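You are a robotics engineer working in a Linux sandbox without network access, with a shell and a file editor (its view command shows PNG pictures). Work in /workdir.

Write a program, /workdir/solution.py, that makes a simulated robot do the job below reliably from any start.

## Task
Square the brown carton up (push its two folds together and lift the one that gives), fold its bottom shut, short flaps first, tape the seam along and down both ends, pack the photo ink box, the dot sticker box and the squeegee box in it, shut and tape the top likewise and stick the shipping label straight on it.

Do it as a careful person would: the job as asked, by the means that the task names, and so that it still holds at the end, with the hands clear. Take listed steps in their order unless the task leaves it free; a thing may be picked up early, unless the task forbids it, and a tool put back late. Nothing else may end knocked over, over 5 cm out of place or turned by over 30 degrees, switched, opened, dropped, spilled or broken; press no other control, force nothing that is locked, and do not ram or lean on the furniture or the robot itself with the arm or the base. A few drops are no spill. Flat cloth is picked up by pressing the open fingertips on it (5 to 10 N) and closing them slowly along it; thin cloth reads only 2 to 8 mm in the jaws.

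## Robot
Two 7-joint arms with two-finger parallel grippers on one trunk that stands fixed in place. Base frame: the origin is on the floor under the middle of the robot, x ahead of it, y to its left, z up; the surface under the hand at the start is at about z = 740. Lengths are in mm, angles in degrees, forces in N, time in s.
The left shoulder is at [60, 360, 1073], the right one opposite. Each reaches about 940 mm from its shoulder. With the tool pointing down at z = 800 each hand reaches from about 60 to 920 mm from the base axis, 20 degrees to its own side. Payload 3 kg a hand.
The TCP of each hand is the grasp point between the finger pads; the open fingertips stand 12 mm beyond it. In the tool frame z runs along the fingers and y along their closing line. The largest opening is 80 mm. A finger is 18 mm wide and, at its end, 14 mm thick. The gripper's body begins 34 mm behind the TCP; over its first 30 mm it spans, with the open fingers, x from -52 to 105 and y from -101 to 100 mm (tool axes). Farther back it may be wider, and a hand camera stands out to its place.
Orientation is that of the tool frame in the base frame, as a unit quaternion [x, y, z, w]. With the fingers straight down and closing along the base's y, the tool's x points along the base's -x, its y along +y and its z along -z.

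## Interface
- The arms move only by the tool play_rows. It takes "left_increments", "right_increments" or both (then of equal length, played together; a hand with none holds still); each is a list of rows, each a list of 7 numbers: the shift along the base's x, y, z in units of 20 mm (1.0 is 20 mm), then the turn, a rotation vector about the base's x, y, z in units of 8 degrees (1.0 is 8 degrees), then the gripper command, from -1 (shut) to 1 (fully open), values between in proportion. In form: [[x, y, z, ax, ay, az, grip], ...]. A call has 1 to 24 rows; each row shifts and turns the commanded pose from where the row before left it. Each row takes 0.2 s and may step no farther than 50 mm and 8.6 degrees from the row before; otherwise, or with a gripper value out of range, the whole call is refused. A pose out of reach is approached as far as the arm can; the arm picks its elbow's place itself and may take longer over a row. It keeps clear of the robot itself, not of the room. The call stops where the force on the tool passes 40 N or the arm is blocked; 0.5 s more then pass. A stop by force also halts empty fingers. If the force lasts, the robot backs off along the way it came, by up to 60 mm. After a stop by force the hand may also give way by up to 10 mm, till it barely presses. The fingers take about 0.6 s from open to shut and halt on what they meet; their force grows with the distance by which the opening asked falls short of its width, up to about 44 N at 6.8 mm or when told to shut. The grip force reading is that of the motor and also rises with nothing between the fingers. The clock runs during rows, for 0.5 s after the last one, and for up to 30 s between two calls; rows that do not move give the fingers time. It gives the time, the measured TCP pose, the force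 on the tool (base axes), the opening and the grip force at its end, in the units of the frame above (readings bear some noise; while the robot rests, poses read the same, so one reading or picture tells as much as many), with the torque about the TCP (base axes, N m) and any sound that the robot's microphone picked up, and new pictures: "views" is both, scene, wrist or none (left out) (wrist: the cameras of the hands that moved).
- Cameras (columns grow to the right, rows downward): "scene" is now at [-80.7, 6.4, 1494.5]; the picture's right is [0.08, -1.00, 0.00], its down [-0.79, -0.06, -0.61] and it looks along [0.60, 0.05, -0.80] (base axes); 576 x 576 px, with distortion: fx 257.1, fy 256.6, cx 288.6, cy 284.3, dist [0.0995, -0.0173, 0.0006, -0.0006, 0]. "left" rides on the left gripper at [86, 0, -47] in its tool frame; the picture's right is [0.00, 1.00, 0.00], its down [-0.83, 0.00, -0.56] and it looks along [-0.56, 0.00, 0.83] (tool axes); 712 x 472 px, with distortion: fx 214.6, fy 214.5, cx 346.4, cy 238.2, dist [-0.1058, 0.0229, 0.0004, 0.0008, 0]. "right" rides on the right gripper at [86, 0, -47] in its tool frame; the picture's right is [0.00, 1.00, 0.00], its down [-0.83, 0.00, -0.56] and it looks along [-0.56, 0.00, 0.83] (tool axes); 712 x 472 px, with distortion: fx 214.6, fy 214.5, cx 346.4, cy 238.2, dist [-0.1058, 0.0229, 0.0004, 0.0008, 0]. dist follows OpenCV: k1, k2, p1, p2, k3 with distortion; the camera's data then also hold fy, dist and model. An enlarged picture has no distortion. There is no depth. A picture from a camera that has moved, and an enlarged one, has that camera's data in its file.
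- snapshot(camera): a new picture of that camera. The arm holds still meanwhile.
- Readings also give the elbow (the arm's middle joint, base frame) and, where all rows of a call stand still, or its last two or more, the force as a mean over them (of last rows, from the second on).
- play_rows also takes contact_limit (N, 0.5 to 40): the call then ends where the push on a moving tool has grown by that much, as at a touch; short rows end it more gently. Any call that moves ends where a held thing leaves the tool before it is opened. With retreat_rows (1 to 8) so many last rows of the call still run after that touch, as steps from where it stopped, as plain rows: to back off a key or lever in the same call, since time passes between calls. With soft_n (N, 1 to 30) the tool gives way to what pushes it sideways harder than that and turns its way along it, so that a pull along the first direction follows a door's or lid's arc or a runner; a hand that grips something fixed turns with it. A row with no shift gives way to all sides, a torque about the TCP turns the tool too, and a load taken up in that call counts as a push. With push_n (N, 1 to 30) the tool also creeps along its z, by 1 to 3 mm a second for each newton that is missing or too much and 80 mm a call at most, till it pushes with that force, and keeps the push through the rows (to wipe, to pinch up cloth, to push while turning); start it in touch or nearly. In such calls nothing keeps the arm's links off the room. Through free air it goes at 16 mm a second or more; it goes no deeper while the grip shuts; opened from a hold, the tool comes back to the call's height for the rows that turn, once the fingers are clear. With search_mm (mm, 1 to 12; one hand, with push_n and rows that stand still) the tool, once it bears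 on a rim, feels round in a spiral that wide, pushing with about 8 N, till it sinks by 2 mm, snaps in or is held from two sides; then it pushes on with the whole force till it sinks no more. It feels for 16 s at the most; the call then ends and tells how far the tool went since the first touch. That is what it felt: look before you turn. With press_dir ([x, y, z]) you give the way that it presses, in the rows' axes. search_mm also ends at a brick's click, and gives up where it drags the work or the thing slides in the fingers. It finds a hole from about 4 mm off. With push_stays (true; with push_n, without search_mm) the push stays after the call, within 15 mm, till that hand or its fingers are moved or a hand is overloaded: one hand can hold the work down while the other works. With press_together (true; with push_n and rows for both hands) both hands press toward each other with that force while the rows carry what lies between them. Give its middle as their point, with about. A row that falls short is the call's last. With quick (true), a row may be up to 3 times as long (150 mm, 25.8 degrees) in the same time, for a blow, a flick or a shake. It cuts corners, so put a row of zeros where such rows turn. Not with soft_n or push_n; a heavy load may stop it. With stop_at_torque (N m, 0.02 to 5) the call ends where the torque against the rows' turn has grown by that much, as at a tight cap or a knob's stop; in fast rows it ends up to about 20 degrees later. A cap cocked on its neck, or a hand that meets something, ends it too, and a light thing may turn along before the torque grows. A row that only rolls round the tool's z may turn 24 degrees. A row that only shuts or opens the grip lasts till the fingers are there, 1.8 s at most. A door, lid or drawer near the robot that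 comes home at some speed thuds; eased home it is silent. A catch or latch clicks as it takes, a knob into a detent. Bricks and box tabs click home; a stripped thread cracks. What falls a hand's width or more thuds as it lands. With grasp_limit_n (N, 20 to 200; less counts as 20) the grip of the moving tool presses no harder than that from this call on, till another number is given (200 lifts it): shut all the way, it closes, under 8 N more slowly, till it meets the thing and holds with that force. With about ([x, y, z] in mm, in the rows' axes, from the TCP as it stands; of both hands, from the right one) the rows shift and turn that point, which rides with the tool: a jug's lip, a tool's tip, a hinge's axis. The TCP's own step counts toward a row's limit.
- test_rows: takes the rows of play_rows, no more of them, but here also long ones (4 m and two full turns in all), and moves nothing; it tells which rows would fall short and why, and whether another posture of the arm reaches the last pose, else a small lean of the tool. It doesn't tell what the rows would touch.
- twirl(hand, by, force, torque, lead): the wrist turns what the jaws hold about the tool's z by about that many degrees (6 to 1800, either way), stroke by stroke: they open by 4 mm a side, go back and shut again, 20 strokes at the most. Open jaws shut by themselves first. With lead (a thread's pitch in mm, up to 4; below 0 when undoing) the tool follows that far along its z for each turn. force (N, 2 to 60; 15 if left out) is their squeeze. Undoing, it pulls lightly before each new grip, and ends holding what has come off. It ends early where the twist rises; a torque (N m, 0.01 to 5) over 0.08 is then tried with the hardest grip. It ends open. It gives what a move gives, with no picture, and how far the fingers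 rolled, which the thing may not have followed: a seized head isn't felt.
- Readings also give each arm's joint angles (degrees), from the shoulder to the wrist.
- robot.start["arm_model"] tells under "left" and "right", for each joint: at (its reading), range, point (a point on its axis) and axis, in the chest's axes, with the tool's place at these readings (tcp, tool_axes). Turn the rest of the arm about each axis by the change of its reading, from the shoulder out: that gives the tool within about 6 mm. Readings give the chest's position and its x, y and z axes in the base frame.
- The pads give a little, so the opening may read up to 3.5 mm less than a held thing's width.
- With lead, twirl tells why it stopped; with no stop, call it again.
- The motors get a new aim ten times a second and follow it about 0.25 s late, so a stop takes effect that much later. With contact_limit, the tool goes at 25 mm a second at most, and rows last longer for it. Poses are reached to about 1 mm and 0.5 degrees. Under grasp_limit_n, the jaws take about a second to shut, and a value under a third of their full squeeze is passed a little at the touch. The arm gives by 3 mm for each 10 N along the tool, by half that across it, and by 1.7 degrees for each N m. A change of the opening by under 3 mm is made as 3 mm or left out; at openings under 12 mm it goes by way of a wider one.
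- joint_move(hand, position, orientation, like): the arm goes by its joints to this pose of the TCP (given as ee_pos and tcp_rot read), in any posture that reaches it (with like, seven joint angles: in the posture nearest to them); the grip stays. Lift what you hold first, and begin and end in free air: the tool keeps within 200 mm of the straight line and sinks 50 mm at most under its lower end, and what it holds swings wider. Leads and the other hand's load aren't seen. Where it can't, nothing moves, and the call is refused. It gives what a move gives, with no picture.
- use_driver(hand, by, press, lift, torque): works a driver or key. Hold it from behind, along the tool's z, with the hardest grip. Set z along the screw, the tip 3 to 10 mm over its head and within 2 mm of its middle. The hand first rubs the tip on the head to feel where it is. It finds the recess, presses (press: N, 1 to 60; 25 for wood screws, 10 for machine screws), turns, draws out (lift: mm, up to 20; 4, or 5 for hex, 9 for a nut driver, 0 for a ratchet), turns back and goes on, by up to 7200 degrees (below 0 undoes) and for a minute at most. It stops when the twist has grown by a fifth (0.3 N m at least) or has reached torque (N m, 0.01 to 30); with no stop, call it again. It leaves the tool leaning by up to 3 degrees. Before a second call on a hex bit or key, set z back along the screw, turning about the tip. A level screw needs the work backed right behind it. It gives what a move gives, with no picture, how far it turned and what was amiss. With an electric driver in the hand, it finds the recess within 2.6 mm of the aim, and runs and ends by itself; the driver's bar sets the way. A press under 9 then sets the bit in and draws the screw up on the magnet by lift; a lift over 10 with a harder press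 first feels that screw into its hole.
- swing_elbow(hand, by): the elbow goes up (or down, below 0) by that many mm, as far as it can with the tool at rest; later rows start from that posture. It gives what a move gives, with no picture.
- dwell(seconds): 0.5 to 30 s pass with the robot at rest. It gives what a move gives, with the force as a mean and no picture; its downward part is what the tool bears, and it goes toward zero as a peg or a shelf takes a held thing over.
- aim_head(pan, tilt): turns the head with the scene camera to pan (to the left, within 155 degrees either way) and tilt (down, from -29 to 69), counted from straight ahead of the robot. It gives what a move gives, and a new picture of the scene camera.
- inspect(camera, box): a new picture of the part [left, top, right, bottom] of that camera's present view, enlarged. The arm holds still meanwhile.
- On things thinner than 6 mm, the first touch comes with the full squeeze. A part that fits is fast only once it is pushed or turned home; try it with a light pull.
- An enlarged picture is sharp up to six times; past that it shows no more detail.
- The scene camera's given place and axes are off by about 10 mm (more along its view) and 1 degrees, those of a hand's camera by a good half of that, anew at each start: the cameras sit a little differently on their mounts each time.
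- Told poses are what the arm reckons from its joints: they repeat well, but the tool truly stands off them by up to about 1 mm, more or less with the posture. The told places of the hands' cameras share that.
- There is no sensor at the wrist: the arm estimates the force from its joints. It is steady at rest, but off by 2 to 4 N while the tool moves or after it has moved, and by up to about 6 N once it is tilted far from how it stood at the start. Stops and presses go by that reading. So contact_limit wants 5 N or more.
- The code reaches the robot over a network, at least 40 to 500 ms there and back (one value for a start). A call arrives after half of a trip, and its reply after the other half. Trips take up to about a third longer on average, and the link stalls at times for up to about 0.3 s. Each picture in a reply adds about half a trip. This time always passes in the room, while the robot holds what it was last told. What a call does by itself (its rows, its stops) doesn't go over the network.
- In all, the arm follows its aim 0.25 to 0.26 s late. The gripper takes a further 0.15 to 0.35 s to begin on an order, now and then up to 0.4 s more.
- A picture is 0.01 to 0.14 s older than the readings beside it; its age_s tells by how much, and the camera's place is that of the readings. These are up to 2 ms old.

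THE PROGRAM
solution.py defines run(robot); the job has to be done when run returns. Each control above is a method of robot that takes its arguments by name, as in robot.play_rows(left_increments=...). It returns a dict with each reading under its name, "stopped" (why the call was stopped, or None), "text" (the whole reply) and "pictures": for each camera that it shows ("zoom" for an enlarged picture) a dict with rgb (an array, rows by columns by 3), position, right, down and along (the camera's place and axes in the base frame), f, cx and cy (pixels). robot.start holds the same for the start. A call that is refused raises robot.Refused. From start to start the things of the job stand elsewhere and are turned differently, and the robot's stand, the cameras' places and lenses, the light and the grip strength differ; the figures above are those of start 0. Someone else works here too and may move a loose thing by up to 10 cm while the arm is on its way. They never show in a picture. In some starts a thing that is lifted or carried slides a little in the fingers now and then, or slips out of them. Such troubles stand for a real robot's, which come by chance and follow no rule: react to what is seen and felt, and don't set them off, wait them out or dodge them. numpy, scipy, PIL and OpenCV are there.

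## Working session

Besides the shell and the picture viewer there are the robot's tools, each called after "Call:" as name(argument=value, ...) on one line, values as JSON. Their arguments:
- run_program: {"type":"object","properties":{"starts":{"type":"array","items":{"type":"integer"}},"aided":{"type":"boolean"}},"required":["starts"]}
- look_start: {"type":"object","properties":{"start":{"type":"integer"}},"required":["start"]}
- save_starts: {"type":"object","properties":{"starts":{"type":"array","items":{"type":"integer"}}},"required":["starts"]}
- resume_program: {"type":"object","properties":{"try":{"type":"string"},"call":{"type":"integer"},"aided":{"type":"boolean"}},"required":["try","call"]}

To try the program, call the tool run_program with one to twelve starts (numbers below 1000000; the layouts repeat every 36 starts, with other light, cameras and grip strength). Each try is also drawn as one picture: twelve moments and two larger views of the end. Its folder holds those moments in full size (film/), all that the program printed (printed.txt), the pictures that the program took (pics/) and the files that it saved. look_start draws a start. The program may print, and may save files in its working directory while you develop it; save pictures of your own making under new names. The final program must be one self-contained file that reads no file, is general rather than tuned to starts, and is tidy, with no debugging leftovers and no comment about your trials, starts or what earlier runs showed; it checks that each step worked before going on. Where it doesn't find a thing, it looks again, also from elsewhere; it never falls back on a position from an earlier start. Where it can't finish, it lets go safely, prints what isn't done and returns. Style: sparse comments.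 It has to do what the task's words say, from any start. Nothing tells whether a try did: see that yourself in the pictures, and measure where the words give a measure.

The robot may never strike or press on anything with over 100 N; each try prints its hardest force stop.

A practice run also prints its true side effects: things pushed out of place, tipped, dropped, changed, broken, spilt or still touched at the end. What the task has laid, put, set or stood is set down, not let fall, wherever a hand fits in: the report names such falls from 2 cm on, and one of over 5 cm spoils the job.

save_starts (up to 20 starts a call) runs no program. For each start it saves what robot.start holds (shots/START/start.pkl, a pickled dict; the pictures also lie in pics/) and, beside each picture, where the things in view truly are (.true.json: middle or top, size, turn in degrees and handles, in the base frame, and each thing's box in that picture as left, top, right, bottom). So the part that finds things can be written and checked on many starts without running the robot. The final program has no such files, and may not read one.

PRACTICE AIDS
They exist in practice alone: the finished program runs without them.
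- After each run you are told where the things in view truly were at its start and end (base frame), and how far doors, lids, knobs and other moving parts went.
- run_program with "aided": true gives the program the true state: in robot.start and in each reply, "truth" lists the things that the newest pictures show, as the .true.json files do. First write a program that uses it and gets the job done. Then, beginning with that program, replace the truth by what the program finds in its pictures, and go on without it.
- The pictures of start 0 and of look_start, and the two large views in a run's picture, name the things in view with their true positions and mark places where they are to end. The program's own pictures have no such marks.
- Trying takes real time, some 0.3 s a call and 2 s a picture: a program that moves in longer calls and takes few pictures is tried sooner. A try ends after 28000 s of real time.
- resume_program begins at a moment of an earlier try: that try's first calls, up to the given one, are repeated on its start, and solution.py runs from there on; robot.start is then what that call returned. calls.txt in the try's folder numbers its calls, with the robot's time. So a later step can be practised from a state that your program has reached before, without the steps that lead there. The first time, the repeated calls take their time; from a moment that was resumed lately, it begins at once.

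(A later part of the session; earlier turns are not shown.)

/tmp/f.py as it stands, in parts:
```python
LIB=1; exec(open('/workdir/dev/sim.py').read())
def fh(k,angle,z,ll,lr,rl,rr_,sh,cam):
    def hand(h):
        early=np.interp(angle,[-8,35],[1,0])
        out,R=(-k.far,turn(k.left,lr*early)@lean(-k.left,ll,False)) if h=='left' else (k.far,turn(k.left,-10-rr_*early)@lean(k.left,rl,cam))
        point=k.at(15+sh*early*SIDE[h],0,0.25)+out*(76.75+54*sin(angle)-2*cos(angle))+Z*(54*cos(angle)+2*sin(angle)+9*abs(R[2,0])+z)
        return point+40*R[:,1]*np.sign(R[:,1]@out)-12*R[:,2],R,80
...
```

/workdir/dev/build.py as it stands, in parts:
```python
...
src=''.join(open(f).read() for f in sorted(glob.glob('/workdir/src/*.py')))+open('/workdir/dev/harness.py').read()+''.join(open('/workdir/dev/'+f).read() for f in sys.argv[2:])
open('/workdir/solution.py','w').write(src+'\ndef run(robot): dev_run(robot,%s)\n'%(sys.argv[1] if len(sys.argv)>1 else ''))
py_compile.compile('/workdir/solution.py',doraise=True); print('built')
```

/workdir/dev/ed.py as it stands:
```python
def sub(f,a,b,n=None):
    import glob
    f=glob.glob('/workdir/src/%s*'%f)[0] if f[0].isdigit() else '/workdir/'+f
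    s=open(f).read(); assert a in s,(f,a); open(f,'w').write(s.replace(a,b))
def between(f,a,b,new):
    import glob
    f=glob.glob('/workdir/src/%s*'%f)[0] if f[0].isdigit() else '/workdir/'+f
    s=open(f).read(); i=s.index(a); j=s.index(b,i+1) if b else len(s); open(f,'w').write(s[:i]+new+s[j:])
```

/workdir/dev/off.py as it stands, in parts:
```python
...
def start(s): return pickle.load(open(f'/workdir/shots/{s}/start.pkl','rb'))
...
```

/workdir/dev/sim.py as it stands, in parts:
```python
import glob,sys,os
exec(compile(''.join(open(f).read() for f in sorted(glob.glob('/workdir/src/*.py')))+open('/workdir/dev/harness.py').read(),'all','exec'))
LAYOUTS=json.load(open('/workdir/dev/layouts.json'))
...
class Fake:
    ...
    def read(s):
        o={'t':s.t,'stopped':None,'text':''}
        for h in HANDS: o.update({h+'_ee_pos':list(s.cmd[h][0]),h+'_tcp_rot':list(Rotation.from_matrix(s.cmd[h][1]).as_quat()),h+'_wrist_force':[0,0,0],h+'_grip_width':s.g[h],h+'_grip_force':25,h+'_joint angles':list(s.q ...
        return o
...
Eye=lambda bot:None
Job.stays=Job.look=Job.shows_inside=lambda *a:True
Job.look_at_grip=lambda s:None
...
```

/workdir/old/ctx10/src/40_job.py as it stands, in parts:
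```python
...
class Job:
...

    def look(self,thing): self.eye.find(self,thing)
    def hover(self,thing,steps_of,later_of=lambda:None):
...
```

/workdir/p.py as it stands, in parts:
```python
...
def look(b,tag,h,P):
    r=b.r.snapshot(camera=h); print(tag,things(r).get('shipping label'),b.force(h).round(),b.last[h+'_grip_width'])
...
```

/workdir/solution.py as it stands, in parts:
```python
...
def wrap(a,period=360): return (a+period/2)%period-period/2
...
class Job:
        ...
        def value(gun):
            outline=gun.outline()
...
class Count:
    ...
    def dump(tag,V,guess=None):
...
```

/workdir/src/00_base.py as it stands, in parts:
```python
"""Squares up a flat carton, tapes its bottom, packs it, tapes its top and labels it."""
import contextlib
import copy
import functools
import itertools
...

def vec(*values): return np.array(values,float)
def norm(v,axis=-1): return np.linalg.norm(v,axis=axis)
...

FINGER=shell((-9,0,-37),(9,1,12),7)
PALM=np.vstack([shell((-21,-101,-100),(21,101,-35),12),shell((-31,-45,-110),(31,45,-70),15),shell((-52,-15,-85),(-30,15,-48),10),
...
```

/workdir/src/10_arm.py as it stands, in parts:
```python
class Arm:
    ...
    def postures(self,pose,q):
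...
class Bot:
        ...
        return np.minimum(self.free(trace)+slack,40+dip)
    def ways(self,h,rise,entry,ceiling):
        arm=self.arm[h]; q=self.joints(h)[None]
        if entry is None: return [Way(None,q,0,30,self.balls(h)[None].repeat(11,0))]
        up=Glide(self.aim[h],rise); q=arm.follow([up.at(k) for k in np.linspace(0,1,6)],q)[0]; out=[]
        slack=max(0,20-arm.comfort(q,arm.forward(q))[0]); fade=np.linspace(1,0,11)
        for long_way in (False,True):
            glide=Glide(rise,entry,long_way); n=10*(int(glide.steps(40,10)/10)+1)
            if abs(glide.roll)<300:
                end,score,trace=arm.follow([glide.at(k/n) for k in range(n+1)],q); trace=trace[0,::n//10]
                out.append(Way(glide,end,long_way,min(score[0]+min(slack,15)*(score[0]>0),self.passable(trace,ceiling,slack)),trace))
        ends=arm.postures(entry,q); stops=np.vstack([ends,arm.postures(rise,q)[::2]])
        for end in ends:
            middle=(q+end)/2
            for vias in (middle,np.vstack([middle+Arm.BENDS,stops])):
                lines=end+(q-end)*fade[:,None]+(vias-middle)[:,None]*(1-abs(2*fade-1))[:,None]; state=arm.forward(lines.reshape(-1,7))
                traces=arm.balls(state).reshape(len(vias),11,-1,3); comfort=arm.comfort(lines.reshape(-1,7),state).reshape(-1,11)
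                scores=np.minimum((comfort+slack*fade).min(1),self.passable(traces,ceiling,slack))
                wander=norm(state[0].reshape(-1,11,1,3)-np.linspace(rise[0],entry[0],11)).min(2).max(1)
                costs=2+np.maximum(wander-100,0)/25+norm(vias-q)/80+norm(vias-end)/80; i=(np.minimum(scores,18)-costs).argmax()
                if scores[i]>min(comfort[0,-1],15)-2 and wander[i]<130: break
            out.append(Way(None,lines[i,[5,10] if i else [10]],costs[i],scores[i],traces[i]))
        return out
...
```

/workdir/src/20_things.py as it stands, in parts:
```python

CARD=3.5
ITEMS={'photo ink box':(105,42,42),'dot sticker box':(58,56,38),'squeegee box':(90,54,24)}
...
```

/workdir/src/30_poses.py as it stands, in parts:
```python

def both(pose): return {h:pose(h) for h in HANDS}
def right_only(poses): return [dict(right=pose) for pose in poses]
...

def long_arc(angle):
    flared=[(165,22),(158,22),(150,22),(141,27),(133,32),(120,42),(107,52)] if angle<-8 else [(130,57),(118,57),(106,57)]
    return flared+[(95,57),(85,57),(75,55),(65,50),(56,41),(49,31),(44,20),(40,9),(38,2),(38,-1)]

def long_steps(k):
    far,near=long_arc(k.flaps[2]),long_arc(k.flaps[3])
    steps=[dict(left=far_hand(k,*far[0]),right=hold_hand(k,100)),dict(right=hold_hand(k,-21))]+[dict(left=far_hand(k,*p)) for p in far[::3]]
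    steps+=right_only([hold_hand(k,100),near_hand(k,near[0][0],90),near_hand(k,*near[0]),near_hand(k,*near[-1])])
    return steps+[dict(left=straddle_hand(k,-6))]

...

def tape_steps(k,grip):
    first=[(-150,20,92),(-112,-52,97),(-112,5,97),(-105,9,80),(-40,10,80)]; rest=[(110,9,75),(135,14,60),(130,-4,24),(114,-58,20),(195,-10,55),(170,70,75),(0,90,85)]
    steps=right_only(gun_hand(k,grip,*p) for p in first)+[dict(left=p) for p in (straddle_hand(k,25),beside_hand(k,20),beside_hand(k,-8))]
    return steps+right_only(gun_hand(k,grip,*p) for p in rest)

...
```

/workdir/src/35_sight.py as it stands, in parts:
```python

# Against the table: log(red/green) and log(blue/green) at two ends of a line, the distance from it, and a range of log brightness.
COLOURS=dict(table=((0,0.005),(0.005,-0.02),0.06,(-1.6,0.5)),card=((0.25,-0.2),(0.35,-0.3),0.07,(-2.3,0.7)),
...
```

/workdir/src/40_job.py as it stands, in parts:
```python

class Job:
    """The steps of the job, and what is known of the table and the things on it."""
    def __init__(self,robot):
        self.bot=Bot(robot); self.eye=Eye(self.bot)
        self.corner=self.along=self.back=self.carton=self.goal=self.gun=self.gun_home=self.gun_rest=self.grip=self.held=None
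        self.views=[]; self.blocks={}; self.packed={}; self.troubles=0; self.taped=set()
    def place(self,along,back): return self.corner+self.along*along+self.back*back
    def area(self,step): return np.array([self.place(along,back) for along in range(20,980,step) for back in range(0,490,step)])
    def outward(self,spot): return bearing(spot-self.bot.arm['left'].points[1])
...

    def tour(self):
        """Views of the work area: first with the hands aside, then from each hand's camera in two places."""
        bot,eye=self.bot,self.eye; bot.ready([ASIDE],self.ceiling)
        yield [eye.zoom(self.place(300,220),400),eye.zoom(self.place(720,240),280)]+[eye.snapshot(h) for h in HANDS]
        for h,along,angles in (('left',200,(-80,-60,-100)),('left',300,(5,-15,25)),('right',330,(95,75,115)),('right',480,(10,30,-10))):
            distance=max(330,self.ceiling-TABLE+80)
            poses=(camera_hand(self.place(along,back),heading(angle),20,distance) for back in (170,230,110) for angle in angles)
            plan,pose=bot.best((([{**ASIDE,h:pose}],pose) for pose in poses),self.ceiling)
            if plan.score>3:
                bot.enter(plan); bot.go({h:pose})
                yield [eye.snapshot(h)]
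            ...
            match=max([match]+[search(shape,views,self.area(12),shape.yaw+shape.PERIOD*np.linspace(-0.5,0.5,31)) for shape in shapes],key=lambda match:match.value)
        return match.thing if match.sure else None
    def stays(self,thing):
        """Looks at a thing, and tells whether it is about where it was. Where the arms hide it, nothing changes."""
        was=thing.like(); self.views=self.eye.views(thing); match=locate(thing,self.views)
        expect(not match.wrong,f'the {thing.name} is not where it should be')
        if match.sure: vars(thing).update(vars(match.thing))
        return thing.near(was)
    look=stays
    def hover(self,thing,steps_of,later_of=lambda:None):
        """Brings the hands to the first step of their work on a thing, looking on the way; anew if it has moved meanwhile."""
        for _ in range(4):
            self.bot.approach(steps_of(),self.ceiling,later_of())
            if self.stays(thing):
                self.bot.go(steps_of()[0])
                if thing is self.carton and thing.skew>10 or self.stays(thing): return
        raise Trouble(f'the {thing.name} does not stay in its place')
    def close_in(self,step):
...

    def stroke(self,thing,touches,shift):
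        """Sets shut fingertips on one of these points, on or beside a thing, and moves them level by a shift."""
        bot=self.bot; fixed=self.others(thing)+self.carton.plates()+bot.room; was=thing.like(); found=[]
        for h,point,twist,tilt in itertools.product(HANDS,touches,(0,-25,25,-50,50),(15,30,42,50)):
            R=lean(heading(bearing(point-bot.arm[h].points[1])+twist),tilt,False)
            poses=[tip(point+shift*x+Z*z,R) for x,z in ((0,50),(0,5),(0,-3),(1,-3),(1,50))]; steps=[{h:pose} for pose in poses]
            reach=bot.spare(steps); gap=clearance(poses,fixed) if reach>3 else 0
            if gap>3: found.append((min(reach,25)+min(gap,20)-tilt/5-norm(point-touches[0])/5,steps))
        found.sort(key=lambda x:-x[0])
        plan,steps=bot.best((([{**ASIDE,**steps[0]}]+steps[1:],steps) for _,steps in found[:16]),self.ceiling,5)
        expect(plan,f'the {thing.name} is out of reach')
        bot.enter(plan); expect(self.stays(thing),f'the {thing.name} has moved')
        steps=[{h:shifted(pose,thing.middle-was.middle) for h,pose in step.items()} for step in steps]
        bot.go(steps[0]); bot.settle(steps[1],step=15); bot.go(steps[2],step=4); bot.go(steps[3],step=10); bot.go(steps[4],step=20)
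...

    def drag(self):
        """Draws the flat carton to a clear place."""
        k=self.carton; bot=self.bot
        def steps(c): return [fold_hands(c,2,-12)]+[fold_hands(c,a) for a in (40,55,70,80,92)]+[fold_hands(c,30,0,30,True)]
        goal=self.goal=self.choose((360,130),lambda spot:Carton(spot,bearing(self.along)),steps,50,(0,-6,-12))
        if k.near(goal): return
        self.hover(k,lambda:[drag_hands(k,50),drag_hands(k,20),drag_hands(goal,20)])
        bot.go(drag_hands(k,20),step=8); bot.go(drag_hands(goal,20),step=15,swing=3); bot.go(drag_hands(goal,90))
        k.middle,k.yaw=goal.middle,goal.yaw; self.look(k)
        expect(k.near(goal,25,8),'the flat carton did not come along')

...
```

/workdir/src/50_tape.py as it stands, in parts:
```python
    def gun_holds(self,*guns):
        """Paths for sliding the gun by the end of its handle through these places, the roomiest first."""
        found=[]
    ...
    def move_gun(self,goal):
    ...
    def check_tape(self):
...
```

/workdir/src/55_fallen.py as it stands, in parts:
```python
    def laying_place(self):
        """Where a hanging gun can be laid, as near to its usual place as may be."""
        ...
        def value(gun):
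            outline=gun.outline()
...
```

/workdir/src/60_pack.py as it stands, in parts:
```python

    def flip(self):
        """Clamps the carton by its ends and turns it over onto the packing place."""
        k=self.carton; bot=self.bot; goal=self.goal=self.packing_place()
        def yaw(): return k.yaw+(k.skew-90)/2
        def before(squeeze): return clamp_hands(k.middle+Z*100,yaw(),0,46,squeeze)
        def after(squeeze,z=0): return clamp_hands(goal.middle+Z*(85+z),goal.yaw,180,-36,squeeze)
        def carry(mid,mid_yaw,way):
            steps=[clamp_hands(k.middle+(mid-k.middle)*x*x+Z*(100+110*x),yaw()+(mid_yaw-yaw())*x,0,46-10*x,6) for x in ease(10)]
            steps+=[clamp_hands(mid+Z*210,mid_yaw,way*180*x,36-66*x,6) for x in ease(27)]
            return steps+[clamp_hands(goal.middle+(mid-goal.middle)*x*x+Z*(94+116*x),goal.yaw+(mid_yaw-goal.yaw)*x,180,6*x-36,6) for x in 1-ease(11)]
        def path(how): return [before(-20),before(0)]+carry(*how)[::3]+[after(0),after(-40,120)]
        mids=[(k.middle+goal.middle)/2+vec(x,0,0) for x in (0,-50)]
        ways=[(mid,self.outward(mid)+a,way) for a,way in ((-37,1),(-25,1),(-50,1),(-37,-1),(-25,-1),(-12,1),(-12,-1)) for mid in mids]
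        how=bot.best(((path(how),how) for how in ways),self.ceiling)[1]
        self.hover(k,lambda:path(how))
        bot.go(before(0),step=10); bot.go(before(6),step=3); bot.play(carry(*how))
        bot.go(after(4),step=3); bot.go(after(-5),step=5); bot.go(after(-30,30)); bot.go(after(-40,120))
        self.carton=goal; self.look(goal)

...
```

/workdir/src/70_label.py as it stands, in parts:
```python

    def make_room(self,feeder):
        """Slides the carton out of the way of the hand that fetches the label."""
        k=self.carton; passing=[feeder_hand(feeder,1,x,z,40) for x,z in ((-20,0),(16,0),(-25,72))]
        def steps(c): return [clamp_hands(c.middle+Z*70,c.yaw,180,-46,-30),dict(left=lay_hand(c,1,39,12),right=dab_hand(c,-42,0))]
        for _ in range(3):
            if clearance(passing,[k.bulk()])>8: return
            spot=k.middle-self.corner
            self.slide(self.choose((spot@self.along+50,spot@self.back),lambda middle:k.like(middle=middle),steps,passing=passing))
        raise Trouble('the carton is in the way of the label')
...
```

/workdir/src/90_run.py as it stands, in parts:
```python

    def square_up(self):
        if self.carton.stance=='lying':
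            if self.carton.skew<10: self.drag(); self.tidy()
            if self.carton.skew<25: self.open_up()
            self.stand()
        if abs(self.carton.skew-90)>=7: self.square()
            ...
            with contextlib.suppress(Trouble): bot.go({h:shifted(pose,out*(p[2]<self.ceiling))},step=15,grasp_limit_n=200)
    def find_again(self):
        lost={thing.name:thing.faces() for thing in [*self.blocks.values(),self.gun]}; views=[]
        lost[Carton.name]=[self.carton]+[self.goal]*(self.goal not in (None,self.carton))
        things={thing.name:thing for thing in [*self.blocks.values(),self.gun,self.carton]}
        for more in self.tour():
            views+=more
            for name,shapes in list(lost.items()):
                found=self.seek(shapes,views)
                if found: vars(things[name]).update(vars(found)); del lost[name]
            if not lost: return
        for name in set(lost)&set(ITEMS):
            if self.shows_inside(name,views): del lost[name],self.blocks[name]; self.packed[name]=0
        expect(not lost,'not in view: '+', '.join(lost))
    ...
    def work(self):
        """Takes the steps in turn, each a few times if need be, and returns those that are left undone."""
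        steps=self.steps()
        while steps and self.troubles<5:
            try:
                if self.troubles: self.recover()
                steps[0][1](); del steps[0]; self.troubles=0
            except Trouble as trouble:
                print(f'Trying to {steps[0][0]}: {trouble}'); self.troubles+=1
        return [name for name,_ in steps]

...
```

```bash
cd /workdir && cp -r src bak083 && cat src/50_tape.py src/55_fallen.py; for s in 208:347 210:44 210:333 214:309; do echo "--- $s"; grep -B7 "TROUBLE ${s#*:}" runs/083_start${s%:*}/dev.txt | sed 's/ M\[[^]]*\]//g' | cut -c1-170; done
```

```text
    def gun_holds(self,*guns):
        """Paths for sliding the gun by the end of its handle through these places, the roomiest first."""
        found=[]
        for along,tilt,roll in itertools.product((-30,-42,-51),(25,35,45),(0,-8,-15,-22,-28)):
            how=along,tilt,False,roll,-roll/3; holds=[gun.grasp(*how) for gun in guns]; spare=self.bot.spare(right_only(holds))
            if spare>6 and hand_points(holds[0])[:,2].min()>TABLE+3.5: found.append((min(spare,25)+roll/2+along/4,how))
        return [how for _,how in sorted(found,reverse=True)]
    def move_gun(self,goal):
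        gun=self.gun; bot=self.bot; holds=self.gun_holds(gun,goal); expect(holds,'the tape gun is out of reach')
        def path():
            a,b=gun.grasp(*holds[0]),goal.grasp(*holds[0])
            return right_only([shifted(a,-60*a[1][:,2]),a,shifted(b,0,0),shifted(b,-60*b[1][:,2])])
        self.hover(gun,path); steps=path(); self.gun_home=self.gun_home or gun.like()
        self.close_in(steps[1]); bot.grip('right',0); expect(bot.width('right')>15,'the handle is not in the fingers')
        bot.go(steps[2],step=12); bot.grip('right',60); bot.go(steps[3])
        gun.middle,gun.yaw=goal.middle,goal.yaw; self.look(gun)
    def take_gun(self):
        bot=self.bot; gun=self.gun; self.look(gun)
        if bot.arm['right'].spare(gun.grasp())<12:
            nearer=(gun.like(middle=gun.middle-(self.along*0.5+self.back*0.87)*pull) for pull in range(10,400,10))
            self.move_gun(next(g for g in nearer if bot.arm['right'].spare(g.grasp())>25))
        def path():
            grasp=gun.grasp(); back=heading(gun.yaw)
            return right_only([shifted(grasp,Z*60-back*15),shifted(grasp,Z*30),grasp,shifted(grasp,Z*30,0),shifted(grasp,Z*280-back*120,0)])
        self.hover(gun,path); steps=path(); self.gun_home,self.gun_rest=self.gun_home or gun.like(),gun.like()
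        bot.go(steps[1]); self.close_in(steps[2]); bot.grip('right',0)
        expect(19<bot.width('right')<26,'the handle is not in the fingers')
        self.hold_gun(Gun.GRIP); bot.go(steps[3],step=4); bot.go(steps[4],step=30)
    def hold_gun(self,grip):
        self.grip=grip
        self.bot.arm['right'].load=(np.array([Gun.ROLL,Gun.ROLLER])-grip[0])@grip[1] if grip else Arm.EMPTY
    def look_at_grip(self):
        held=HeldGun(self.bot.pose('right'),self.grip); views=self.eye.views(held,40)
        match=max((refine(held,views,reach) for reach in (12,30)),key=lambda match:match.value)
        expect(not match.wrong,'the tape gun has turned in the fingers')
        if match.sure: self.hold_gun(match.thing.grip)
    def roll(self,*keys):
        """Rolls through keys of (run, pitch, press, pry, drag)."""
        poses=[]
        for a,b in zip(keys,keys[1:]):
            n=int(max(abs(b[0]-a[0])/(3.5 if 108<abs(a[0]+b[0])/2<129 else 9),abs(b[1]-a[1])/5))+1
            poses+=[roller_hand(self.carton,self.grip,*(vec(*a)+(vec(*b)-a)*i/n)) for i in range(1,n+1)]
        self.bot.play(right_only(poses))
    def carry_gun(self,*places,**options):
        for where in places: self.bot.go(dict(right=gun_hand(self.carton,self.grip,*where)),**options)
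    def lay_strip(self):
        """One strip: up the right end, along the seam and down the left end, where it is torn off."""
        bot=self.bot; k=self.carton; pry=np.interp(bot.last['right_grip_force'],(22,36),(5,0))
        self.carry_gun((-150,20,92)); self.carry_gun((-135,-55,92),hold=2); hanging,shut=bot.force('right')[2],bot.width('right')
        self.roll((-181,92,-6,0,0),(-180,92,0,0,0),(-179.5,92,3,0,0),(-179,92,6,0,0),(-179,92,6,0.4*pry,1),(-179,92,6,0.8*pry,2),(-128.5,92,6,1.1*pry,2))
        self.roll((-128.5,92,6,1.1*pry),(-118,87,6-pry,pry),(-108.5,80,9-3*pry,0.7*pry),(-104,80,12-3*pry,0.4*pry),(-100,80,15,0.3*pry))
        for _ in range(6):
            stalled=bot.width('right')>shut+0.6; lack=-12 if stalled else min(12,15-(bot.force('right')[2]-hanging))
            if abs(lack)<3: break
            self.grip=self.grip[0]+vec(0.3*lack,0,0),self.grip[1]; bot.go(dict(right=roller_hand(k,self.grip,-100,80,15,0.3*pry)),hold=2)
        expect(abs(lack)<8,'the roller does not bear on the seam')
        self.roll((-100,80,15,0.3*pry),(-40,80,15,0))
        bot.go(dict(left=straddle_hand(k,25))); bot.go(dict(left=beside_hand(k,20))); bot.go(dict(left=beside_hand(k,-8)),step=8)
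        self.roll((-40,80,15),(60,79,15),(100,77,14),(108.5,76,11))
        corner=[(119,9,75),(124,9,73),(130,11,68),(135,13,60),(137,11,52),(137,8,44),(137,5,36),(136,1,29),(133,-2,24),(128,-3,24),(124,-3,24),(120,-3,24),(117,-3,24),(115,-3,24,-0.5*pry)]
        bot.play(right_only(gun_hand(k,self.grip,*where) for where in corner))
        self.roll((134,24,8,-0.6*pry),(143,24,8,-0.9*pry),(180,24,8,-1.1*pry))
        self.carry_gun((140,-45,32),(195,-10,55),(170,70,75),swing=6)
    def tape(self):
        """Lays the strip and, however that ends, takes both hands off the carton."""
        bot=self.bot; k=self.carton
        bot.ready(tape_steps(k,self.grip),self.ceiling); self.look_at_grip()
        try: self.lay_strip()
        finally:
            roller=HeldGun(bot.aim['right'],self.grip).at(Gun.ROLLER)-k.at(0,0)
            if roller[2]<60: bot.go(dict(right=shifted(bot.aim['right'],Z*(70-roller[2])+k.left*20*np.sign(roller@k.left))),step=20)
            self.carry_gun((0,90,85),swing=6)
            bot.go(dict(left=shifted(bot.aim['left'],Z*33))); bot.go(dict(left=shifted(beside_hand(k,100),k.left*130)))
    def park_gun(self):
        bot=self.bot; axes=spin(self.gun.yaw)
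        rest=self.gun.middle+Z*29+axes@self.grip[0],axes@self.grip[1],0; over=shifted(rest,Z*110-axes[:,0]*40)
        bot.ready(right_only([shifted(rest,Z*250-axes[:,0]*120),over,rest]),self.ceiling)
        bot.go(dict(right=over)); bot.go(dict(right=shifted(rest,Z*40)),step=25); bot.go(dict(right=rest),step=8,contact_limit=8)
        bot.grip('right',60); self.hold_gun(None); bot.go(dict(right=shifted(over,0,60)))
    def check_tape(self):
        k=self.carton
        self.bot.ready([both(lambda h:camera_hand(k.at(108*SIDE[h],0,-30),-k.left*SIDE[h],50,230))],self.ceiling)
        self.look(k)
        stretches=[([k.at(along,across) for along in range(first,first+61,10) for across in (-10,10)],Z) for first in (-98,-30,38)]
        stretches+=[([k.at(108.5*end,across,-down) for down in range(8,45,6) for across in (-10,10)],k.left*end) for end in (-1,1)]
        self.taped.remove(k.stance)
        for points,normal in stretches:
            expect(max(shares(self.views,np.array(points),normal,lambda tone:tone[:,0]-tone[:,1]>0.78),default=1)>0.75,'the tape does not cover the seam and both ends')
        self.taped.add(k.stance)
    def return_gun(self):
        gun,home=self.gun,self.gun_home; self.look(gun)
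        if gun.near(home,15,8): return
        goals=(home.like(middle=home.middle+(gun.middle-home.middle)*x) for x in np.linspace(0,1,11))
        self.move_gun(next((goal for goal in goals if self.gun_holds(gun,goal)),home))
        expect(gun.near(home,45,25),'the tape gun is not back in its place')

    def laying_place(self):
        """Where a hanging gun can be laid, as near to its usual place as may be."""
        things=self.others(self.gun)+self.carton.plates(); rest=self.gun_rest
        def value(gun):
            outline=gun.outline()
            lacks=self.bot.spare(right_only(lay_gun_poses(gun,False)))-15,room(outline,things)-30,770-((outline-self.corner)@self.along).max()
            return np.minimum(lacks,0).sum()-norm(gun.middle-rest.middle)/20-abs(gun.yaw-rest.yaw)/4
        return max((Gun(self.place(along,back),rest.yaw+angle) for along in range(560,741,30) for back in range(-45,121,15) for angle in (0,20,40)),key=value)
    def lay_gun(self):
        """Lifts a fallen gun by its end, so lightly that it swings down between the jaws, and lays it on its proper side. False if no hand gets there."""
        gun=self.gun; bot=self.bot; things=self.others(gun)+self.carton.plates(); goal=self.laying_place()
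        def path(side,swing,roll):
            R=gun.pose()[1]@turn(heading(0),roll)@lean(heading(0),swing,side); grasp=gun.at(Gun.END)+Z*5,R,44
            return [shifted(grasp,-70*R[:,2]),grasp,bot.raised('right',(grasp[0],frame(-Z,np.cross(Z,R[:,1])),0),TABLE+370)]
        hows=[(side,swing+180*(gun.tilt[2,2]<0),roll) for roll in (0,15,-15) for swing in (0,15,-15,30,-30,42,-42) for side in (False,True)]
        hows=[how for how in hows if bot.spare(right_only(path(*how)))>6 and clearance(path(*how)[:2],things)>4]
        plan,how=bot.best(((right_only(path(*how)),how) for how in hows),self.ceiling)
        if not plan or plan.score<2: return False
        self.hover(gun,lambda:right_only(path(*how))); steps=right_only(path(*how))
        self.close_in(steps[1]); bot.go(dict(right=shifted(bot.aim['right'],0,0)),hold=5,grasp_limit_n=20)
        expect(18<bot.width('right')<28,'the handle is not in the fingers')
        bot.go(steps[2],step=20); steps=right_only(lay_gun_poses(goal,how[0])); bot.ready(steps,TABLE+360)
        for step in steps[1:-1]: bot.go(step,step=25)
        bot.go(steps[-1],step=8,contact_limit=8); bot.grip('right',44,grasp_limit_n=200); bot.go(dict(right=shifted(bot.aim['right'],Z*100)))
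        self.gun=goal; self.look(goal)
        return True
    def topple_gun(self):
        """Tips a gun that stands on the edge of its roll onto its side, toward the back of the table."""
        gun=self.gun; way=gun.pose()[1][:,2]*(1,1,0); way*=np.sign(way@self.back)
        self.stroke(gun,[gun.at(Gun.ROLLER)-way*58-Z*3],way*85); self.find_again()
    def restore_gun(self):
        """Brings a gun that has slipped out of the fingers back to its usual place."""
        for tries in range(6):
            gun,rest=self.gun,self.gun_rest; up=gun.tilt[2,2]
            if up>0.99 and abs(wrap(gun.yaw-rest.yaw))<55 and self.gun_holds(gun,rest):
                self.gun=Gun(gun.middle,gun.yaw)
                if not gun.near(rest,40,15): self.move_gun(rest)
                return
            if abs(up)<0.5: self.topple_gun()
            elif not self.lay_gun():
                target=self.place(580-20*tries,max(55,85-15*tries))
                self.tow(gun,[gun.at(Gun.ROLL)+Z*29-self.along*x for x in (0,22,42)],target,180)
        raise Trouble('the tape gun cannot be laid right')
--- 208:347
337 play t535 pick:1207 r[762, -12, 947] e[-0.3, 0.3, -0.3] F[-1, 1, -2] w79.5 q[0, 52, 41, 74, -44, 56, -136]  
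   look 340 squeegee box [760.7, -12.8] yaw4.2 moved [0, 0] 0 | 105/0 sure err[-0.2, 0.2] 0.2 tilt0
341 play t538 pick:1208 r[763, -12, 832] e[-0.2, 0.4, -0.1] F[0, 1, 1] w79.5 q[3, 61, 35, 73, -48, 47, -133]  
   look 344 squeegee box [760.9, -12.9] yaw4.2 moved [0, 0] 0 | 118/0 sure err[-0.1, 0.1] 0.2 tilt0
345 play t540 pick:1209 r[763, -13, 788] e[0.4, -0.2, -0.1] F[-1, 3, -1] w79.5 q[4, 66, 35, 70, -52, 45, -132]  
346 play t542 pick:1209 r[763, -13, 762] e[0.0, -0.1, -0.0] F[0, 1, 0] w79.5 q[4, 69, 33, 69, -52, 44, -132]  
347 play t544 pick:1209 r[763, -13, 762] e[0.0, -0.1, 0.1] F[0, 1, 0] w0.0 q[4, 69, 33, 69, -52, 44, -132]  
   TROUBLE 347 pack the squeegee box is not in the fingers
--- 210:44
35 play t72 restage:1240 l[421, 390, 1160] e[1.0, -0.3, 0.2] F[0, -1, -1] w80.0 q[20, -48, -19, 149, -20, 64, 22]  
   plan 20 ('left', 'right') l:-24 r:g20
36 play t74 pick:1207 r[697, -449, 877] e[-0.2, 0.1, -0.4] F[-1, -1, 0] w0.0 q[8, 31, -17, 106, 12, 44, 41]  
37 play t77 pick:1207 r[770, -82, 886] e[-0.0, -0.2, -0.2] F[-2, -1, 0] w80.0 q[28, 46, -10, 81, 12, 45, 71]  
   look 40 squeegee box [770.5, -81.7] yaw122.6 moved [-1, -1] 0 | 128/0 sure err[1.3, -0.3] -0.4 tilt0
41 play t79 pick:1208 r[769, -84, 833] e[0.2, -0.7, -0.7] F[-1, -1, 2] w80.0 q[28, 51, -9, 80, 13, 40, 70]  
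   look 44 squeegee box [759.2, -88.7] yaw121.9 moved [-11, -7] -1 | 13/92 WRONG err[75.8, -8.5] 0.9 tilt0
   TROUBLE 44 tidy the squeegee box is not where it should be
--- 210:333
   plan 20 ('left', 'right') l:-23 r:j20
331 play t534 pack:1271 r[364, -86, 957] e[0.4, 0.8, -1.0] F[-1, -1, -1] w41.8 q[78, -2, -33, 137, -7, 67, -10]  
332 join t538 pack:1271 r[364, -86, 958] e[0.3, 0.4, -0.3] F[0, 0, 0] w41.8 q[-41, -21, 84, 136, 14, 69, -28]  
332 joint_move REFUSED it found no way there; nothing moved
332 joint_move REFUSED it found no way there; nothing moved
333 join t540 pack:1271 r[422, -126, 950] e[0.2, 0.1, -0.3] F[-3, 0, -2] w41.8 q[-47, -1, 80, 136, 0, 62, -66]  
333 joint_move REFUSED it found no way there; nothing moved
   TROUBLE 333 pack it found no way there; nothing moved
--- 214:309
   plan 20 ('left', 'right') l:g23 r:-25
304 play t540 pack:1265 l[420, 389, 1159] e[-0.5, -0.9, -0.8] F[0, -1, 0] w80.0 q[-33, -50, 23, 150, 20, 64, -12]  
305 play t541 pack:1265 l[420, 389, 1159] e[-0.5, -0.9, -0.8] F[0, -1, 0] w80.0 q[-33, -50, 23, 150, 20, 64, -12]  
   look 308 squeegee box [816.1, -86.0] yaw84.2 moved [-1, 0] 0 | 85/0 sure err[1.0, -0.0] 0.2 tilt0
   plan 20 ('left', 'right') l:-23 r:j25
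309 join t549 pick:1207 r[480, -520, 1060] e[-0.1, -0.1, -0.2] F[0, -2, -1] w80.0 q[-88, -38, 58, 140, 46, 65, -81]  
   plan -50 ('left', 'right') l:-23 r:g-50
   TROUBLE 309 pack no posture fits the move
```

```bash
cd /workdir && python3 --version; for m in black yapf autopep8 pyflakes pycodestyle; do python3 -c "import $m" 2>/dev/null && echo has $m; done; grep -H 'left the tool' runs/0[6-9]*/dev.txt | grep -v TROUBLE | sed -E 's/runs\///; s/\/dev.txt:/ /; s/ e\[.*(w[0-9.]+).*stopped/ \1/; s/: the held.*//' | cut -c1-110; ls runs | wc -l
```

```text
Python 3.13.15
067_start27 164 play t234 park_gun:676 r[861, -458, 880] w0.0 in row 6 (right hand)
069_start101 48 play t73 pick:1100 r[715, 58, 865] w0.0 in row 6 (right hand)
069_start102 602 play t907 park_gun:1006 r[873, -494, 822] w0.0 in row 4 (right hand)
069_start107 279 play t488 pick:1100 r[476, 156, 881] w0.0 in row 6 (right hand)
069_start107 414 play t696 tape:984 r[667, -262, 1110] w0.0 in row 1 (right hand)
074_start112 173 play t275 tape:999 r[690, -347, 1139] w0.0 in row 3 (right hand)
074_start119 212 play t304 park_gun:1021 r[862, -505, 812] w0.0 in row 5 (right hand)
076_start112 220 play t360 lay_gun:1081 r[811, -368, 911] w11.0 in row 8 (right hand)
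076_start112    FAILED edge stopped in row 8 (right hand)
079_start112 162 play t254 lay_strip:1042 r[681, -332, 1065] w0.0 in row 4 (right hand)
080_start182 302 play t560 pack:1270 r[704, -91, 956] w42.2 in row 3 (right hand)
080_start188 279 play t476 pack:1270 r[499, -157, 958] w1.1 in row 5 (right hand)
083_start239 317 play t542 pick:1212 r[540, -45, 882] w0.0 in row 6 (right hand)
165
```

```bash
cd /workdir && sed -n 110,150p src/35_sight.py && cat > dev/final.py <<'E'
"""Formats src/*.py into solution.py."""
import ast,glob,io,re,sys,tokenize,functools
WIDTH=120
src=''.join(open(f).read() for f in sorted(glob.glob('/workdir/src/*.py')))
marked=re.sub(r'(?m)^( *)# (.*)$',lambda m:'%s__comment__(%r)'%m.groups(),src)
class U(ast._Unparser):
    def visit_Call(s,n):
        if len(n.args)==1 and not n.keywords and isinstance(n.args[0],ast.GeneratorExp):
            s.set_precedence(ast._Precedence.ATOM,n.func); s.traverse(n.func); s.traverse(n.args[0])
        else: super().visit_Call(n)
    def visit_BoolOp(s,n):
        op=s.boolops[type(n.op).__name__]; pr=s.boolop_precedence[op]
        def one(v): s.set_precedence(ast._Precedence.NOT,v); s.traverse(v)
        with s.require_parens(pr,n): s.interleave(lambda:s.write(' %s '%op),one,n.values)
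    def visit_Constant(s,n):
        if isinstance(n.value,float): s.write(repr(n.value).replace('e-0','e-'))
        else: super().visit_Constant(n)
def ex(n,bare=False):
    if bare and isinstance(n,ast.Tuple) and len(n.elts)>1: return ', '.join(ex(e) for e in n.elts)
    u=U()
    if isinstance(n,(ast.Yield,ast.YieldFrom)): u.set_precedence(ast._Precedence.YIELD,n)
    return u.visit(n)
def breaks(text):
    """For each column: kind of break before it, and bracket events."""
    toks=[t for t in tokenize.generate_tokens(io.StringIO(text).readline) if t.string.strip()]; cost={}; ev={}; instr=0; lam=0
    for i,t in enumerate(toks):
        c=t.start[1]; p=toks[i-1] if i else None
        if t.type==tokenize.FSTRING_END: instr-=1; continue
        if not instr and p:
            spaced=p.end[1]<c
            if p.string==',' and spaced: cost[c]=2
            elif t.string=='for': cost[c]=1
            elif t.string in('if','else'): cost[c]=3
            elif t.string in('or','and'): cost[c]=4
            elif t.string in('+','-','&','|') and spaced and toks[i+1].start[1]>t.end[1]: cost[c]=6
            elif t.string in('*','/','@') and spaced and toks[i+1].start[1]>t.end[1]: cost[c]=10
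            elif p.string in '([{' and t.string not in ')]}': cost[c]=-1
        if t.type==tokenize.FSTRING_START: instr+=1
        elif not instr and t.type==tokenize.OP and t.string in '([{': ev[c]=1
        elif not instr and t.type==tokenize.OP and t.string in ')]}': ev[c]=-1
    return cost,ev
def layout(text,ind,header):
    cost,ev=breaks(text)
    @functools.cache
    def go(at,col,stack):
        if col+len(text)-at<=WIDTH: return 0,(' '*col+text[at:],)
        best=(1e9,()); st=list(stack)
        for c in range(at,at+WIDTH-col+2):
            if c>at and c in cost and st and col+len(text[at:c].rstrip())<=WIDTH:
                s2=list(st); k=cost[c]
                if k<0: s2[-1]=col+(8 if header and not at else 4); k=14
                k+=25+9*len(st)+max(0,s2[-1]-ind-36)*0.5-(c-at)*0.02
                a,rest=go(c,s2[-1],tuple(s2))
                if a+k<best[0]: best=a+k,(' '*col+text[at:c].rstrip(),)+rest
            if ev.get(c)==1: st.append(col+c-at+1)
            elif ev.get(c)==-1: st.pop()
        return best
    return go(0,ind,())
out=[]
def line(ind,head,value='',tail=''):
    a=layout(head+value+tail,ind,tail==':'); b=layout(head+'('+value+')'+tail,ind,tail==':') if value else (1e9,)
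    best=a if a[0]<=b[0]-3 or a[0]==0 else b
    assert best[0]<1e9,head+value
    out.extend(best[1])
def blank(n):
    while out and not out[-1]: out.pop()
    out.extend(['']*n)
def comment(n): return isinstance(n,ast.Expr) and isinstance(n.value,ast.Call) and getattr(n.value.func,'id','')=='__comment__'
def doc(n): return isinstance(n,ast.Expr) and isinstance(n.value,ast.Constant) and isinstance(n.value.value,str)
def prose(text,ind,first='',each=''):
    import textwrap
    for i,para in enumerate(text.split('\n\n')):
        if i: out.append('')
        out.extend(textwrap.wrap((first if not i else '')+' '.join(para.split()),WIDTH-3,initial_indent=' '*ind+each,subsequent_indent=' '*ind+each))
def block(body,ind,owner=None):
    defs=(ast.FunctionDef,ast.ClassDef)
    for i,n in enumerate(body):
        p=body[i-1] if i else None; gap=1 if ind else 2
        if p is not None:
            if comment(p): blank(1 if p.value.args[0].value.startswith('---') else 0)
            elif isinstance(n,defs) or isinstance(p,defs) or comment(n): blank(0 if doc(p) and isinstance(owner,ast.FunctionDef) else gap)
            elif doc(p) and not isinstance(owner,ast.FunctionDef) or isinstance(p,(ast.Import,ast.ImportFrom)) and (not isinstance(n,(ast.Import,ast.ImportFrom)) or n.names[0].name=='cv2'): blank(1)
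        stmt(n,ind)
def stmt(n,ind,word='if'):
    T=type(n).__name__
    if comment(n): prose(n.value.args[0].value,ind,each='# ')
    elif doc(n):
        k=len(out); prose(n.value.value,ind,'"""')
        if len(out)==k+1: out[-1]+='"""'
        else: out.append(' '*ind+'"""')
    elif T=='FunctionDef':
        for d in n.decorator_list: line(ind,'@'+ex(d))
        line(ind,'def %s(%s)'%(n.name,ex(n.args)),'',':'); block(n.body,ind+4,n)
    elif T=='ClassDef': line(ind,'class '+n.name+('(%s)'%', '.join(map(ex,n.bases)) if n.bases else '')+':'); block(n.body,ind+4,n)
    elif T in('If','While','For'):
        if T=='For': line(ind,'for %s in '%ex(n.target,True),ex(n.iter),':')
        else: line(ind,(word if T=='If' else 'while')+' ',ex(n.test),':')
        block(n.body,ind+4)
        if T=='If' and len(n.orelse)==1 and isinstance(n.orelse[0],ast.If): stmt(n.orelse[0],ind,'elif')
        elif n.orelse: line(ind,'else:'); block(n.orelse,ind+4)
    elif T=='With': line(ind,'with '+', '.join(map(ex,n.items))+':'); block(n.body,ind+4)
    elif T=='Try':
        line(ind,'try:'); block(n.body,ind+4)
        for h in n.handlers: line(ind,'except '+ex(h.type)+(' as '+h.name if h.name else '')+':'); block(h.body,ind+4)
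        if n.finalbody: line(ind,'finally:'); block(n.finalbody,ind+4)
    elif T=='Assign': line(ind,''.join(ex(t,True)+' = ' for t in n.targets),ex(n.value,True))
    elif T=='AugAssign': line(ind,'%s %s= '%(ex(n.target),U.binop[type(n.op).__name__]),ex(n.value,True))
    elif T=='Return' and n.value: line(ind,'return ',ex(n.value,True))
    elif T=='Expr' and isinstance(n.value,ast.Yield): line(ind,'yield ',ex(n.value.value,True))
    else: line(ind,U().visit(n).strip())
block(ast.parse(marked).body,0)
text='\n'.join(out)+'\n'
def norm_(s):
    t=ast.parse(s)
    for n in ast.walk(t):
        if doc(n): n.value.value=' '.join(n.value.value.split())
    return ast.dump(t)
assert norm_(text)==norm_(src)
open(sys.argv[1] if len(sys.argv)>1 else '/workdir/solution.py','w').write(text); print(len(out),'lines',len(text),'chars')
E
python3 dev/final.py /tmp/f.py && sed -n '1440,1560p' /tmp/f.py
```

```text
    """Shifts the things, and these mounts, till outlines lie on edges."""
    spreads=[thing.SPREAD for thing in things]+[MOUNT_SPREAD[camera] for camera in mounts]
    ends=np.cumsum([len(s) for s in spreads]); slots=[slice(end-len(s),end) for end,s in zip(ends,spreads)]; spread=np.concatenate(spreads)
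    total=np.r_[np.zeros(ends[len(things)-1]),np.ravel([mounts[camera] for camera in mounts])]/spread
    for reach in reaches:
        slopes,edges=[],[]
        for thing,slot in zip(things,slots):
            parts=thing.parts(); shapes=[parts]
            for by in np.diag(thing.SPREAD)/100: other=thing.like(); other.vary(by); shapes.append(other.parts())
            shapes=np.array([np.vstack([c for _,c in shape]) for shape in shapes])
            for view in views:
                rows=view.edges(parts,reach); points=between(shapes,rows); pixels=view.project(points)[0]; J=np.zeros((len(rows),len(spread),2))
                J[:,slot]=(pixels[1:]-pixels[0]).transpose(1,0,2)
                for camera,place in zip(mounts,slots[len(things):]):
                    if camera==view.camera: J[:,place]=np.stack([view.project(points[0],view.mount+by)[0]-pixels[0] for by in np.diag(spread[place])/100],1)
                slopes.append(100*(J*rows[:,None,3:5]).sum(2)*rows[:,7:8]); edges.append(rows)
        J=np.vstack(slopes); offset,clear,scale,belied=np.vstack(edges)[:,5:].T; noise=np.hypot(0.8,0.8*scale); change=0*total
        for width in (reach,reach/2,reach/4,reach/4):
            weight=clear/noise**2/(1+((offset-J@change)/np.maximum(width,noise))**2)**2
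            hessian=J.T@(J*weight[:,None])+np.eye(len(spread)); change=np.linalg.solve(hessian,J.T@(weight*offset)-total)
        total+=change
        for thing,slot in zip(things,slots): thing.vary((change*spread)[slot])
        for camera,slot in zip(mounts,slots[len(things):]): mounts[camera]+=(change*spread)[slot]
    agree=(clear>0)&(abs(offset-J@change)<1.5*noise)
    return Match(things[0],len(agree),agree.sum(),(belied*~agree).sum(),np.sqrt(np.diag(np.linalg.inv(hessian)))*spread)

def scan(thing,views,places,yaws):
    """Copies of the thing at those places and turns that cover most of its colours and least of the table, best first."""
    parts=thing.like(middle=thing.middle*Z,yaw=0).parts(); random=np.random.default_rng(0)
    core=shell((-15,-15,0),(15,15,1),20)+Z*(parts[0][1][:,2].mean()-TABLE)
    signs=sum(view.at(view.colour(colour),view.project(places[:,None]+core)[0]).sum(1) for view in views for colour in {c for c,_ in parts})
    places=places[np.argsort(-signs)[:min(max((signs>0).sum(),1),700)]]; scores=np.zeros((len(yaws),len(places)))
    for colour in {colour for colour,_ in parts}:
        group=[corners for c,corners in parts if c==colour]; points=[]
        for corners in group:
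            n=36//len(group)+2; points.append(0.1*corners.mean(0)+0.9*between(corners,np.c_[random.integers(len(corners),size=(n,2)),random.random(n)]))
        for view in views:
            merit=view.colour(colour)-view.colour('table')
            for score,yaw in zip(scores,yaws): score+=view.at(merit,view.project(places[:,None]*(1,1,0)+np.vstack(points)@spin(yaw).T)[0]).mean(1)
    found=[]
    for i in np.argsort(-scores,None)[:300]:Traceback (most recent call last):
  File "/workdir/dev/final.py", line 111, in <module>
    block(ast.parse(marked).body,0)
    ~~~~~^^^^^^^^^^^^^^^^^^^^^^^^^^
  File "/workdir/dev/final.py", line 83, in block
    stmt(n,ind)
    ~~~~^^^^^^^
  File "/workdir/dev/final.py", line 94, in stmt
    elif T=='ClassDef': line(ind,'class '+n.name+('(%s)'%', '.join(map(ex,n.bases)) if n.bases else '')+':'); block(n.body,ind+4,n)
                                                                                                              ~~~~~^^^^^^^^^^^^^^^^
  File "/workdir/dev/final.py", line 83, in block
    stmt(n,ind)
    ~~~~^^^^^^^
  File "/workdir/dev/final.py", line 93, in stmt
    line(ind,'def %s(%s)'%(n.name,ex(n.args)),'',':'); block(n.body,ind+4,n)
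                                                       ~~~~~^^^^^^^^^^^^^^^^
  File "/workdir/dev/final.py", line 83, in block
    stmt(n,ind)
    ~~~~^^^^^^^
  File "/workdir/dev/final.py", line 106, in stmt
    elif T=='Assign': line(ind,''.join(ex(t,True)+' = ' for t in n.targets),ex(n.value,True))
                      ~~~~^^^^^^^^^^^^^^^^^^^^^^^^^^^^^^^^^^^^^^^^^^^^^^^^^^^^^^^^^^^^^^^^^^^
  File "/workdir/dev/final.py", line 63, in line
    assert best[0]<1e9,head+value
           ^^^^^^^^^^^
AssertionError: self.corner = self.along = self.back = self.carton = self.goal = self.gun = self.gun_home = self.gun_rest = self.grip = self.held = None
```

```bash
cd /workdir && python3 - <<'E'
exec(open('dev/ed.py').read())
sub('00','"""Squares up a flat carton, tapes its bottom, packs it, tapes its top and labels it."""','''"""Squares up a flat carton, tapes its bottom, packs it, tapes its top and labels it.

Things are found by fitting their outlines to the pictures, and all moves are laid out in their frames.
A pose is (place, axes, opening) in the base frame, and a step is a dict of poses by hand. Units are mm, degrees and N."""''')
sub('00','def vec(*values)','# --- Geometry ---\ndef vec(*values)')
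sub('10','FINGER=shell','# --- Arms ---\nFINGER=shell')
sub('20','CARD=3.5','# --- Things ---\nCARD=3.5')
sub('30','def both(pose)','# --- Hand poses; k is the carton ---\ndef both(pose)')
sub('35','# Against the table','# --- Sight ---\n# Against the table')
sub('40','class Job:','# --- The job ---\nclass Job:')
sub('40','self.corner=self.along=self.back=self.carton=self.goal=self.gun=self.gun_home=self.gun_rest=self.grip=self.held=None',
 'self.corner=self.along=self.back=None; self.carton=self.goal=None\n        self.gun=self.gun_home=self.gun_rest=None; self.grip=self.held=None')
sub('40','    def tour(self)','    # --- Looking ---\n    def tour(self)')
sub('40','    def stroke(self','    # --- Nudging things ---\n    def stroke(self')
sub('40','    def drag(self','    # --- Squaring and folding ---\n    def drag(self')
sub('50','    def gun_holds(self','    # --- Taping ---\n    def gun_holds(self')
sub('55','    def laying_place(self','    # --- A fallen gun ---\n    def laying_place(self')
sub('60','    def flip(self','    # --- Turning and packing ---\n    def flip(self')
sub('70','    def make_room(self','    # --- Labelling ---\n    def make_room(self')
sub('90','    def square_up(self','    # --- The order of the work ---\n    def square_up(self')
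sub('40','    def stays(self,thing):','    def look(self,thing):')
sub('40','    look=stays\n','')
for f in ('40','60'): sub(f,'self.stays(','self.look(')
sub('dev/sim.py','Job.stays=Job.look','Job.look')
sub('90','except Trouble as trouble:\n                print','except Exception as trouble:\n                print')
sub('50','"""Paths for sliding the gun by the end of its handle through these places, the roomiest first."""','"""Grasps at the end of the handle that reach the gun in all these places, the best first."""')
sub('50','    def move_gun(self,goal):\n','    def move_gun(self,goal):\n        """Slides the gun along the table by its handle."""\n')
sub('50','    def check_tape(self):\n','    def check_tape(self):\n        """Looks for tape on three stretches of the seam and on both end walls."""\n')
sub('90','    def find_again(self):\n','    def find_again(self):\n        """Looks round, from more and more places, till everything is accounted for."""\n')
sub('30','def long_arc(angle):\n','def long_arc(angle):\n    """(across, height) of a fingertip that folds a long flap in from this angle."""\n')
sub('30','def tape_steps(k,grip):\n','def tape_steps(k,grip):\n    """An outline of the taping, for picking postures."""\n')
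sub('30','def long_steps(k):\n','def long_steps(k):\n    """An outline of the folding of the long flaps, for picking postures."""\n')
sub('10','    def ways(self,h,rise,entry,ceiling):\n','    def ways(self,h,rise,entry,ceiling):\n        """Glides and joint moves from the rise to the entry, one for each posture there."""\n')
E
python3 dev/final.py /tmp/f.py && sed -n '1500,1600p' /tmp/f.py; python3 - <<'E'
import ast,collections,re
s=open('/tmp/f.py').read(); t=ast.parse(s); words=collections.Counter(re.findall(r'[A-Za-z_]\w*',s))
print('once:',[w for n in ast.walk(t) if isinstance(n,(ast.FunctionDef,ast.ClassDef)) for w in [n.name] if words[w]<2])
for f in ast.walk(t):
    if isinstance(f,ast.FunctionDef):
        st={n.id for n in ast.walk(f) if isinstance(n,ast.Name) and isinstance(n.ctx,ast.Store)}|{a.arg for a in f.args.args}; ld={n.id for n in ast.walk(f) if isinstance(n,ast.Name) and not isinstance(n.ctx,ast.Store)}
        if st-ld-{'_','self'}: print(f.name,st-ld-{'_','self'})
at={n.attr for n in ast.walk(t) if isinstance(n,ast.Attribute) and isinstance(n.ctx,ast.Store)}-{n.attr for n in ast.walk(t) if isinstance(n,ast.Attribute) and isinstance(n.ctx,ast.Load)}; print('attrs',at)
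E
```

```text
once: []
attrs set()Traceback (most recent call last):
  File "<stdin>", line 7, in <module>
  File "<string>", line 4, in sub
AssertionError: ('/workdir/src/10_arm.py', 'FINGER=shell')
Traceback (most recent call last):
  File "/workdir/dev/final.py", line 111, in <module>
    block(ast.parse(marked).body,0)
    ~~~~~^^^^^^^^^^^^^^^^^^^^^^^^^^
  File "/workdir/dev/final.py", line 83, in block
    stmt(n,ind)
    ~~~~^^^^^^^
  File "/workdir/dev/final.py", line 94, in stmt
    elif T=='ClassDef': line(ind,'class '+n.name+('(%s)'%', '.join(map(ex,n.bases)) if n.bases else '')+':'); block(n.body,ind+4,n)
                                                                                                              ~~~~~^^^^^^^^^^^^^^^^
  File "/workdir/dev/final.py", line 83, in block
    stmt(n,ind)
    ~~~~^^^^^^^
  File "/workdir/dev/final.py", line 93, in stmt
    line(ind,'def %s(%s)'%(n.name,ex(n.args)),'',':'); block(n.body,ind+4,n)
                                                       ~~~~~^^^^^^^^^^^^^^^^
  File "/workdir/dev/final.py", line 83, in block
    stmt(n,ind)
    ~~~~^^^^^^^
  File "/workdir/dev/final.py", line 106, in stmt
    elif T=='Assign': line(ind,''.join(ex(t,True)+' = ' for t in n.targets),ex(n.value,True))
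                      ~~~~^^^^^^^^^^^^^^^^^^^^^^^^^^^^^^^^^^^^^^^^^^^^^^^^^^^^^^^^^^^^^^^^^^^
  File "/workdir/dev/final.py", line 63, in line
    assert best[0]<1e9,head+value
           ^^^^^^^^^^^
AssertionError: self.corner = self.along = self.back = self.carton = self.goal = self.gun = self.gun_home = self.gun_rest = self.grip = self.held = None
```

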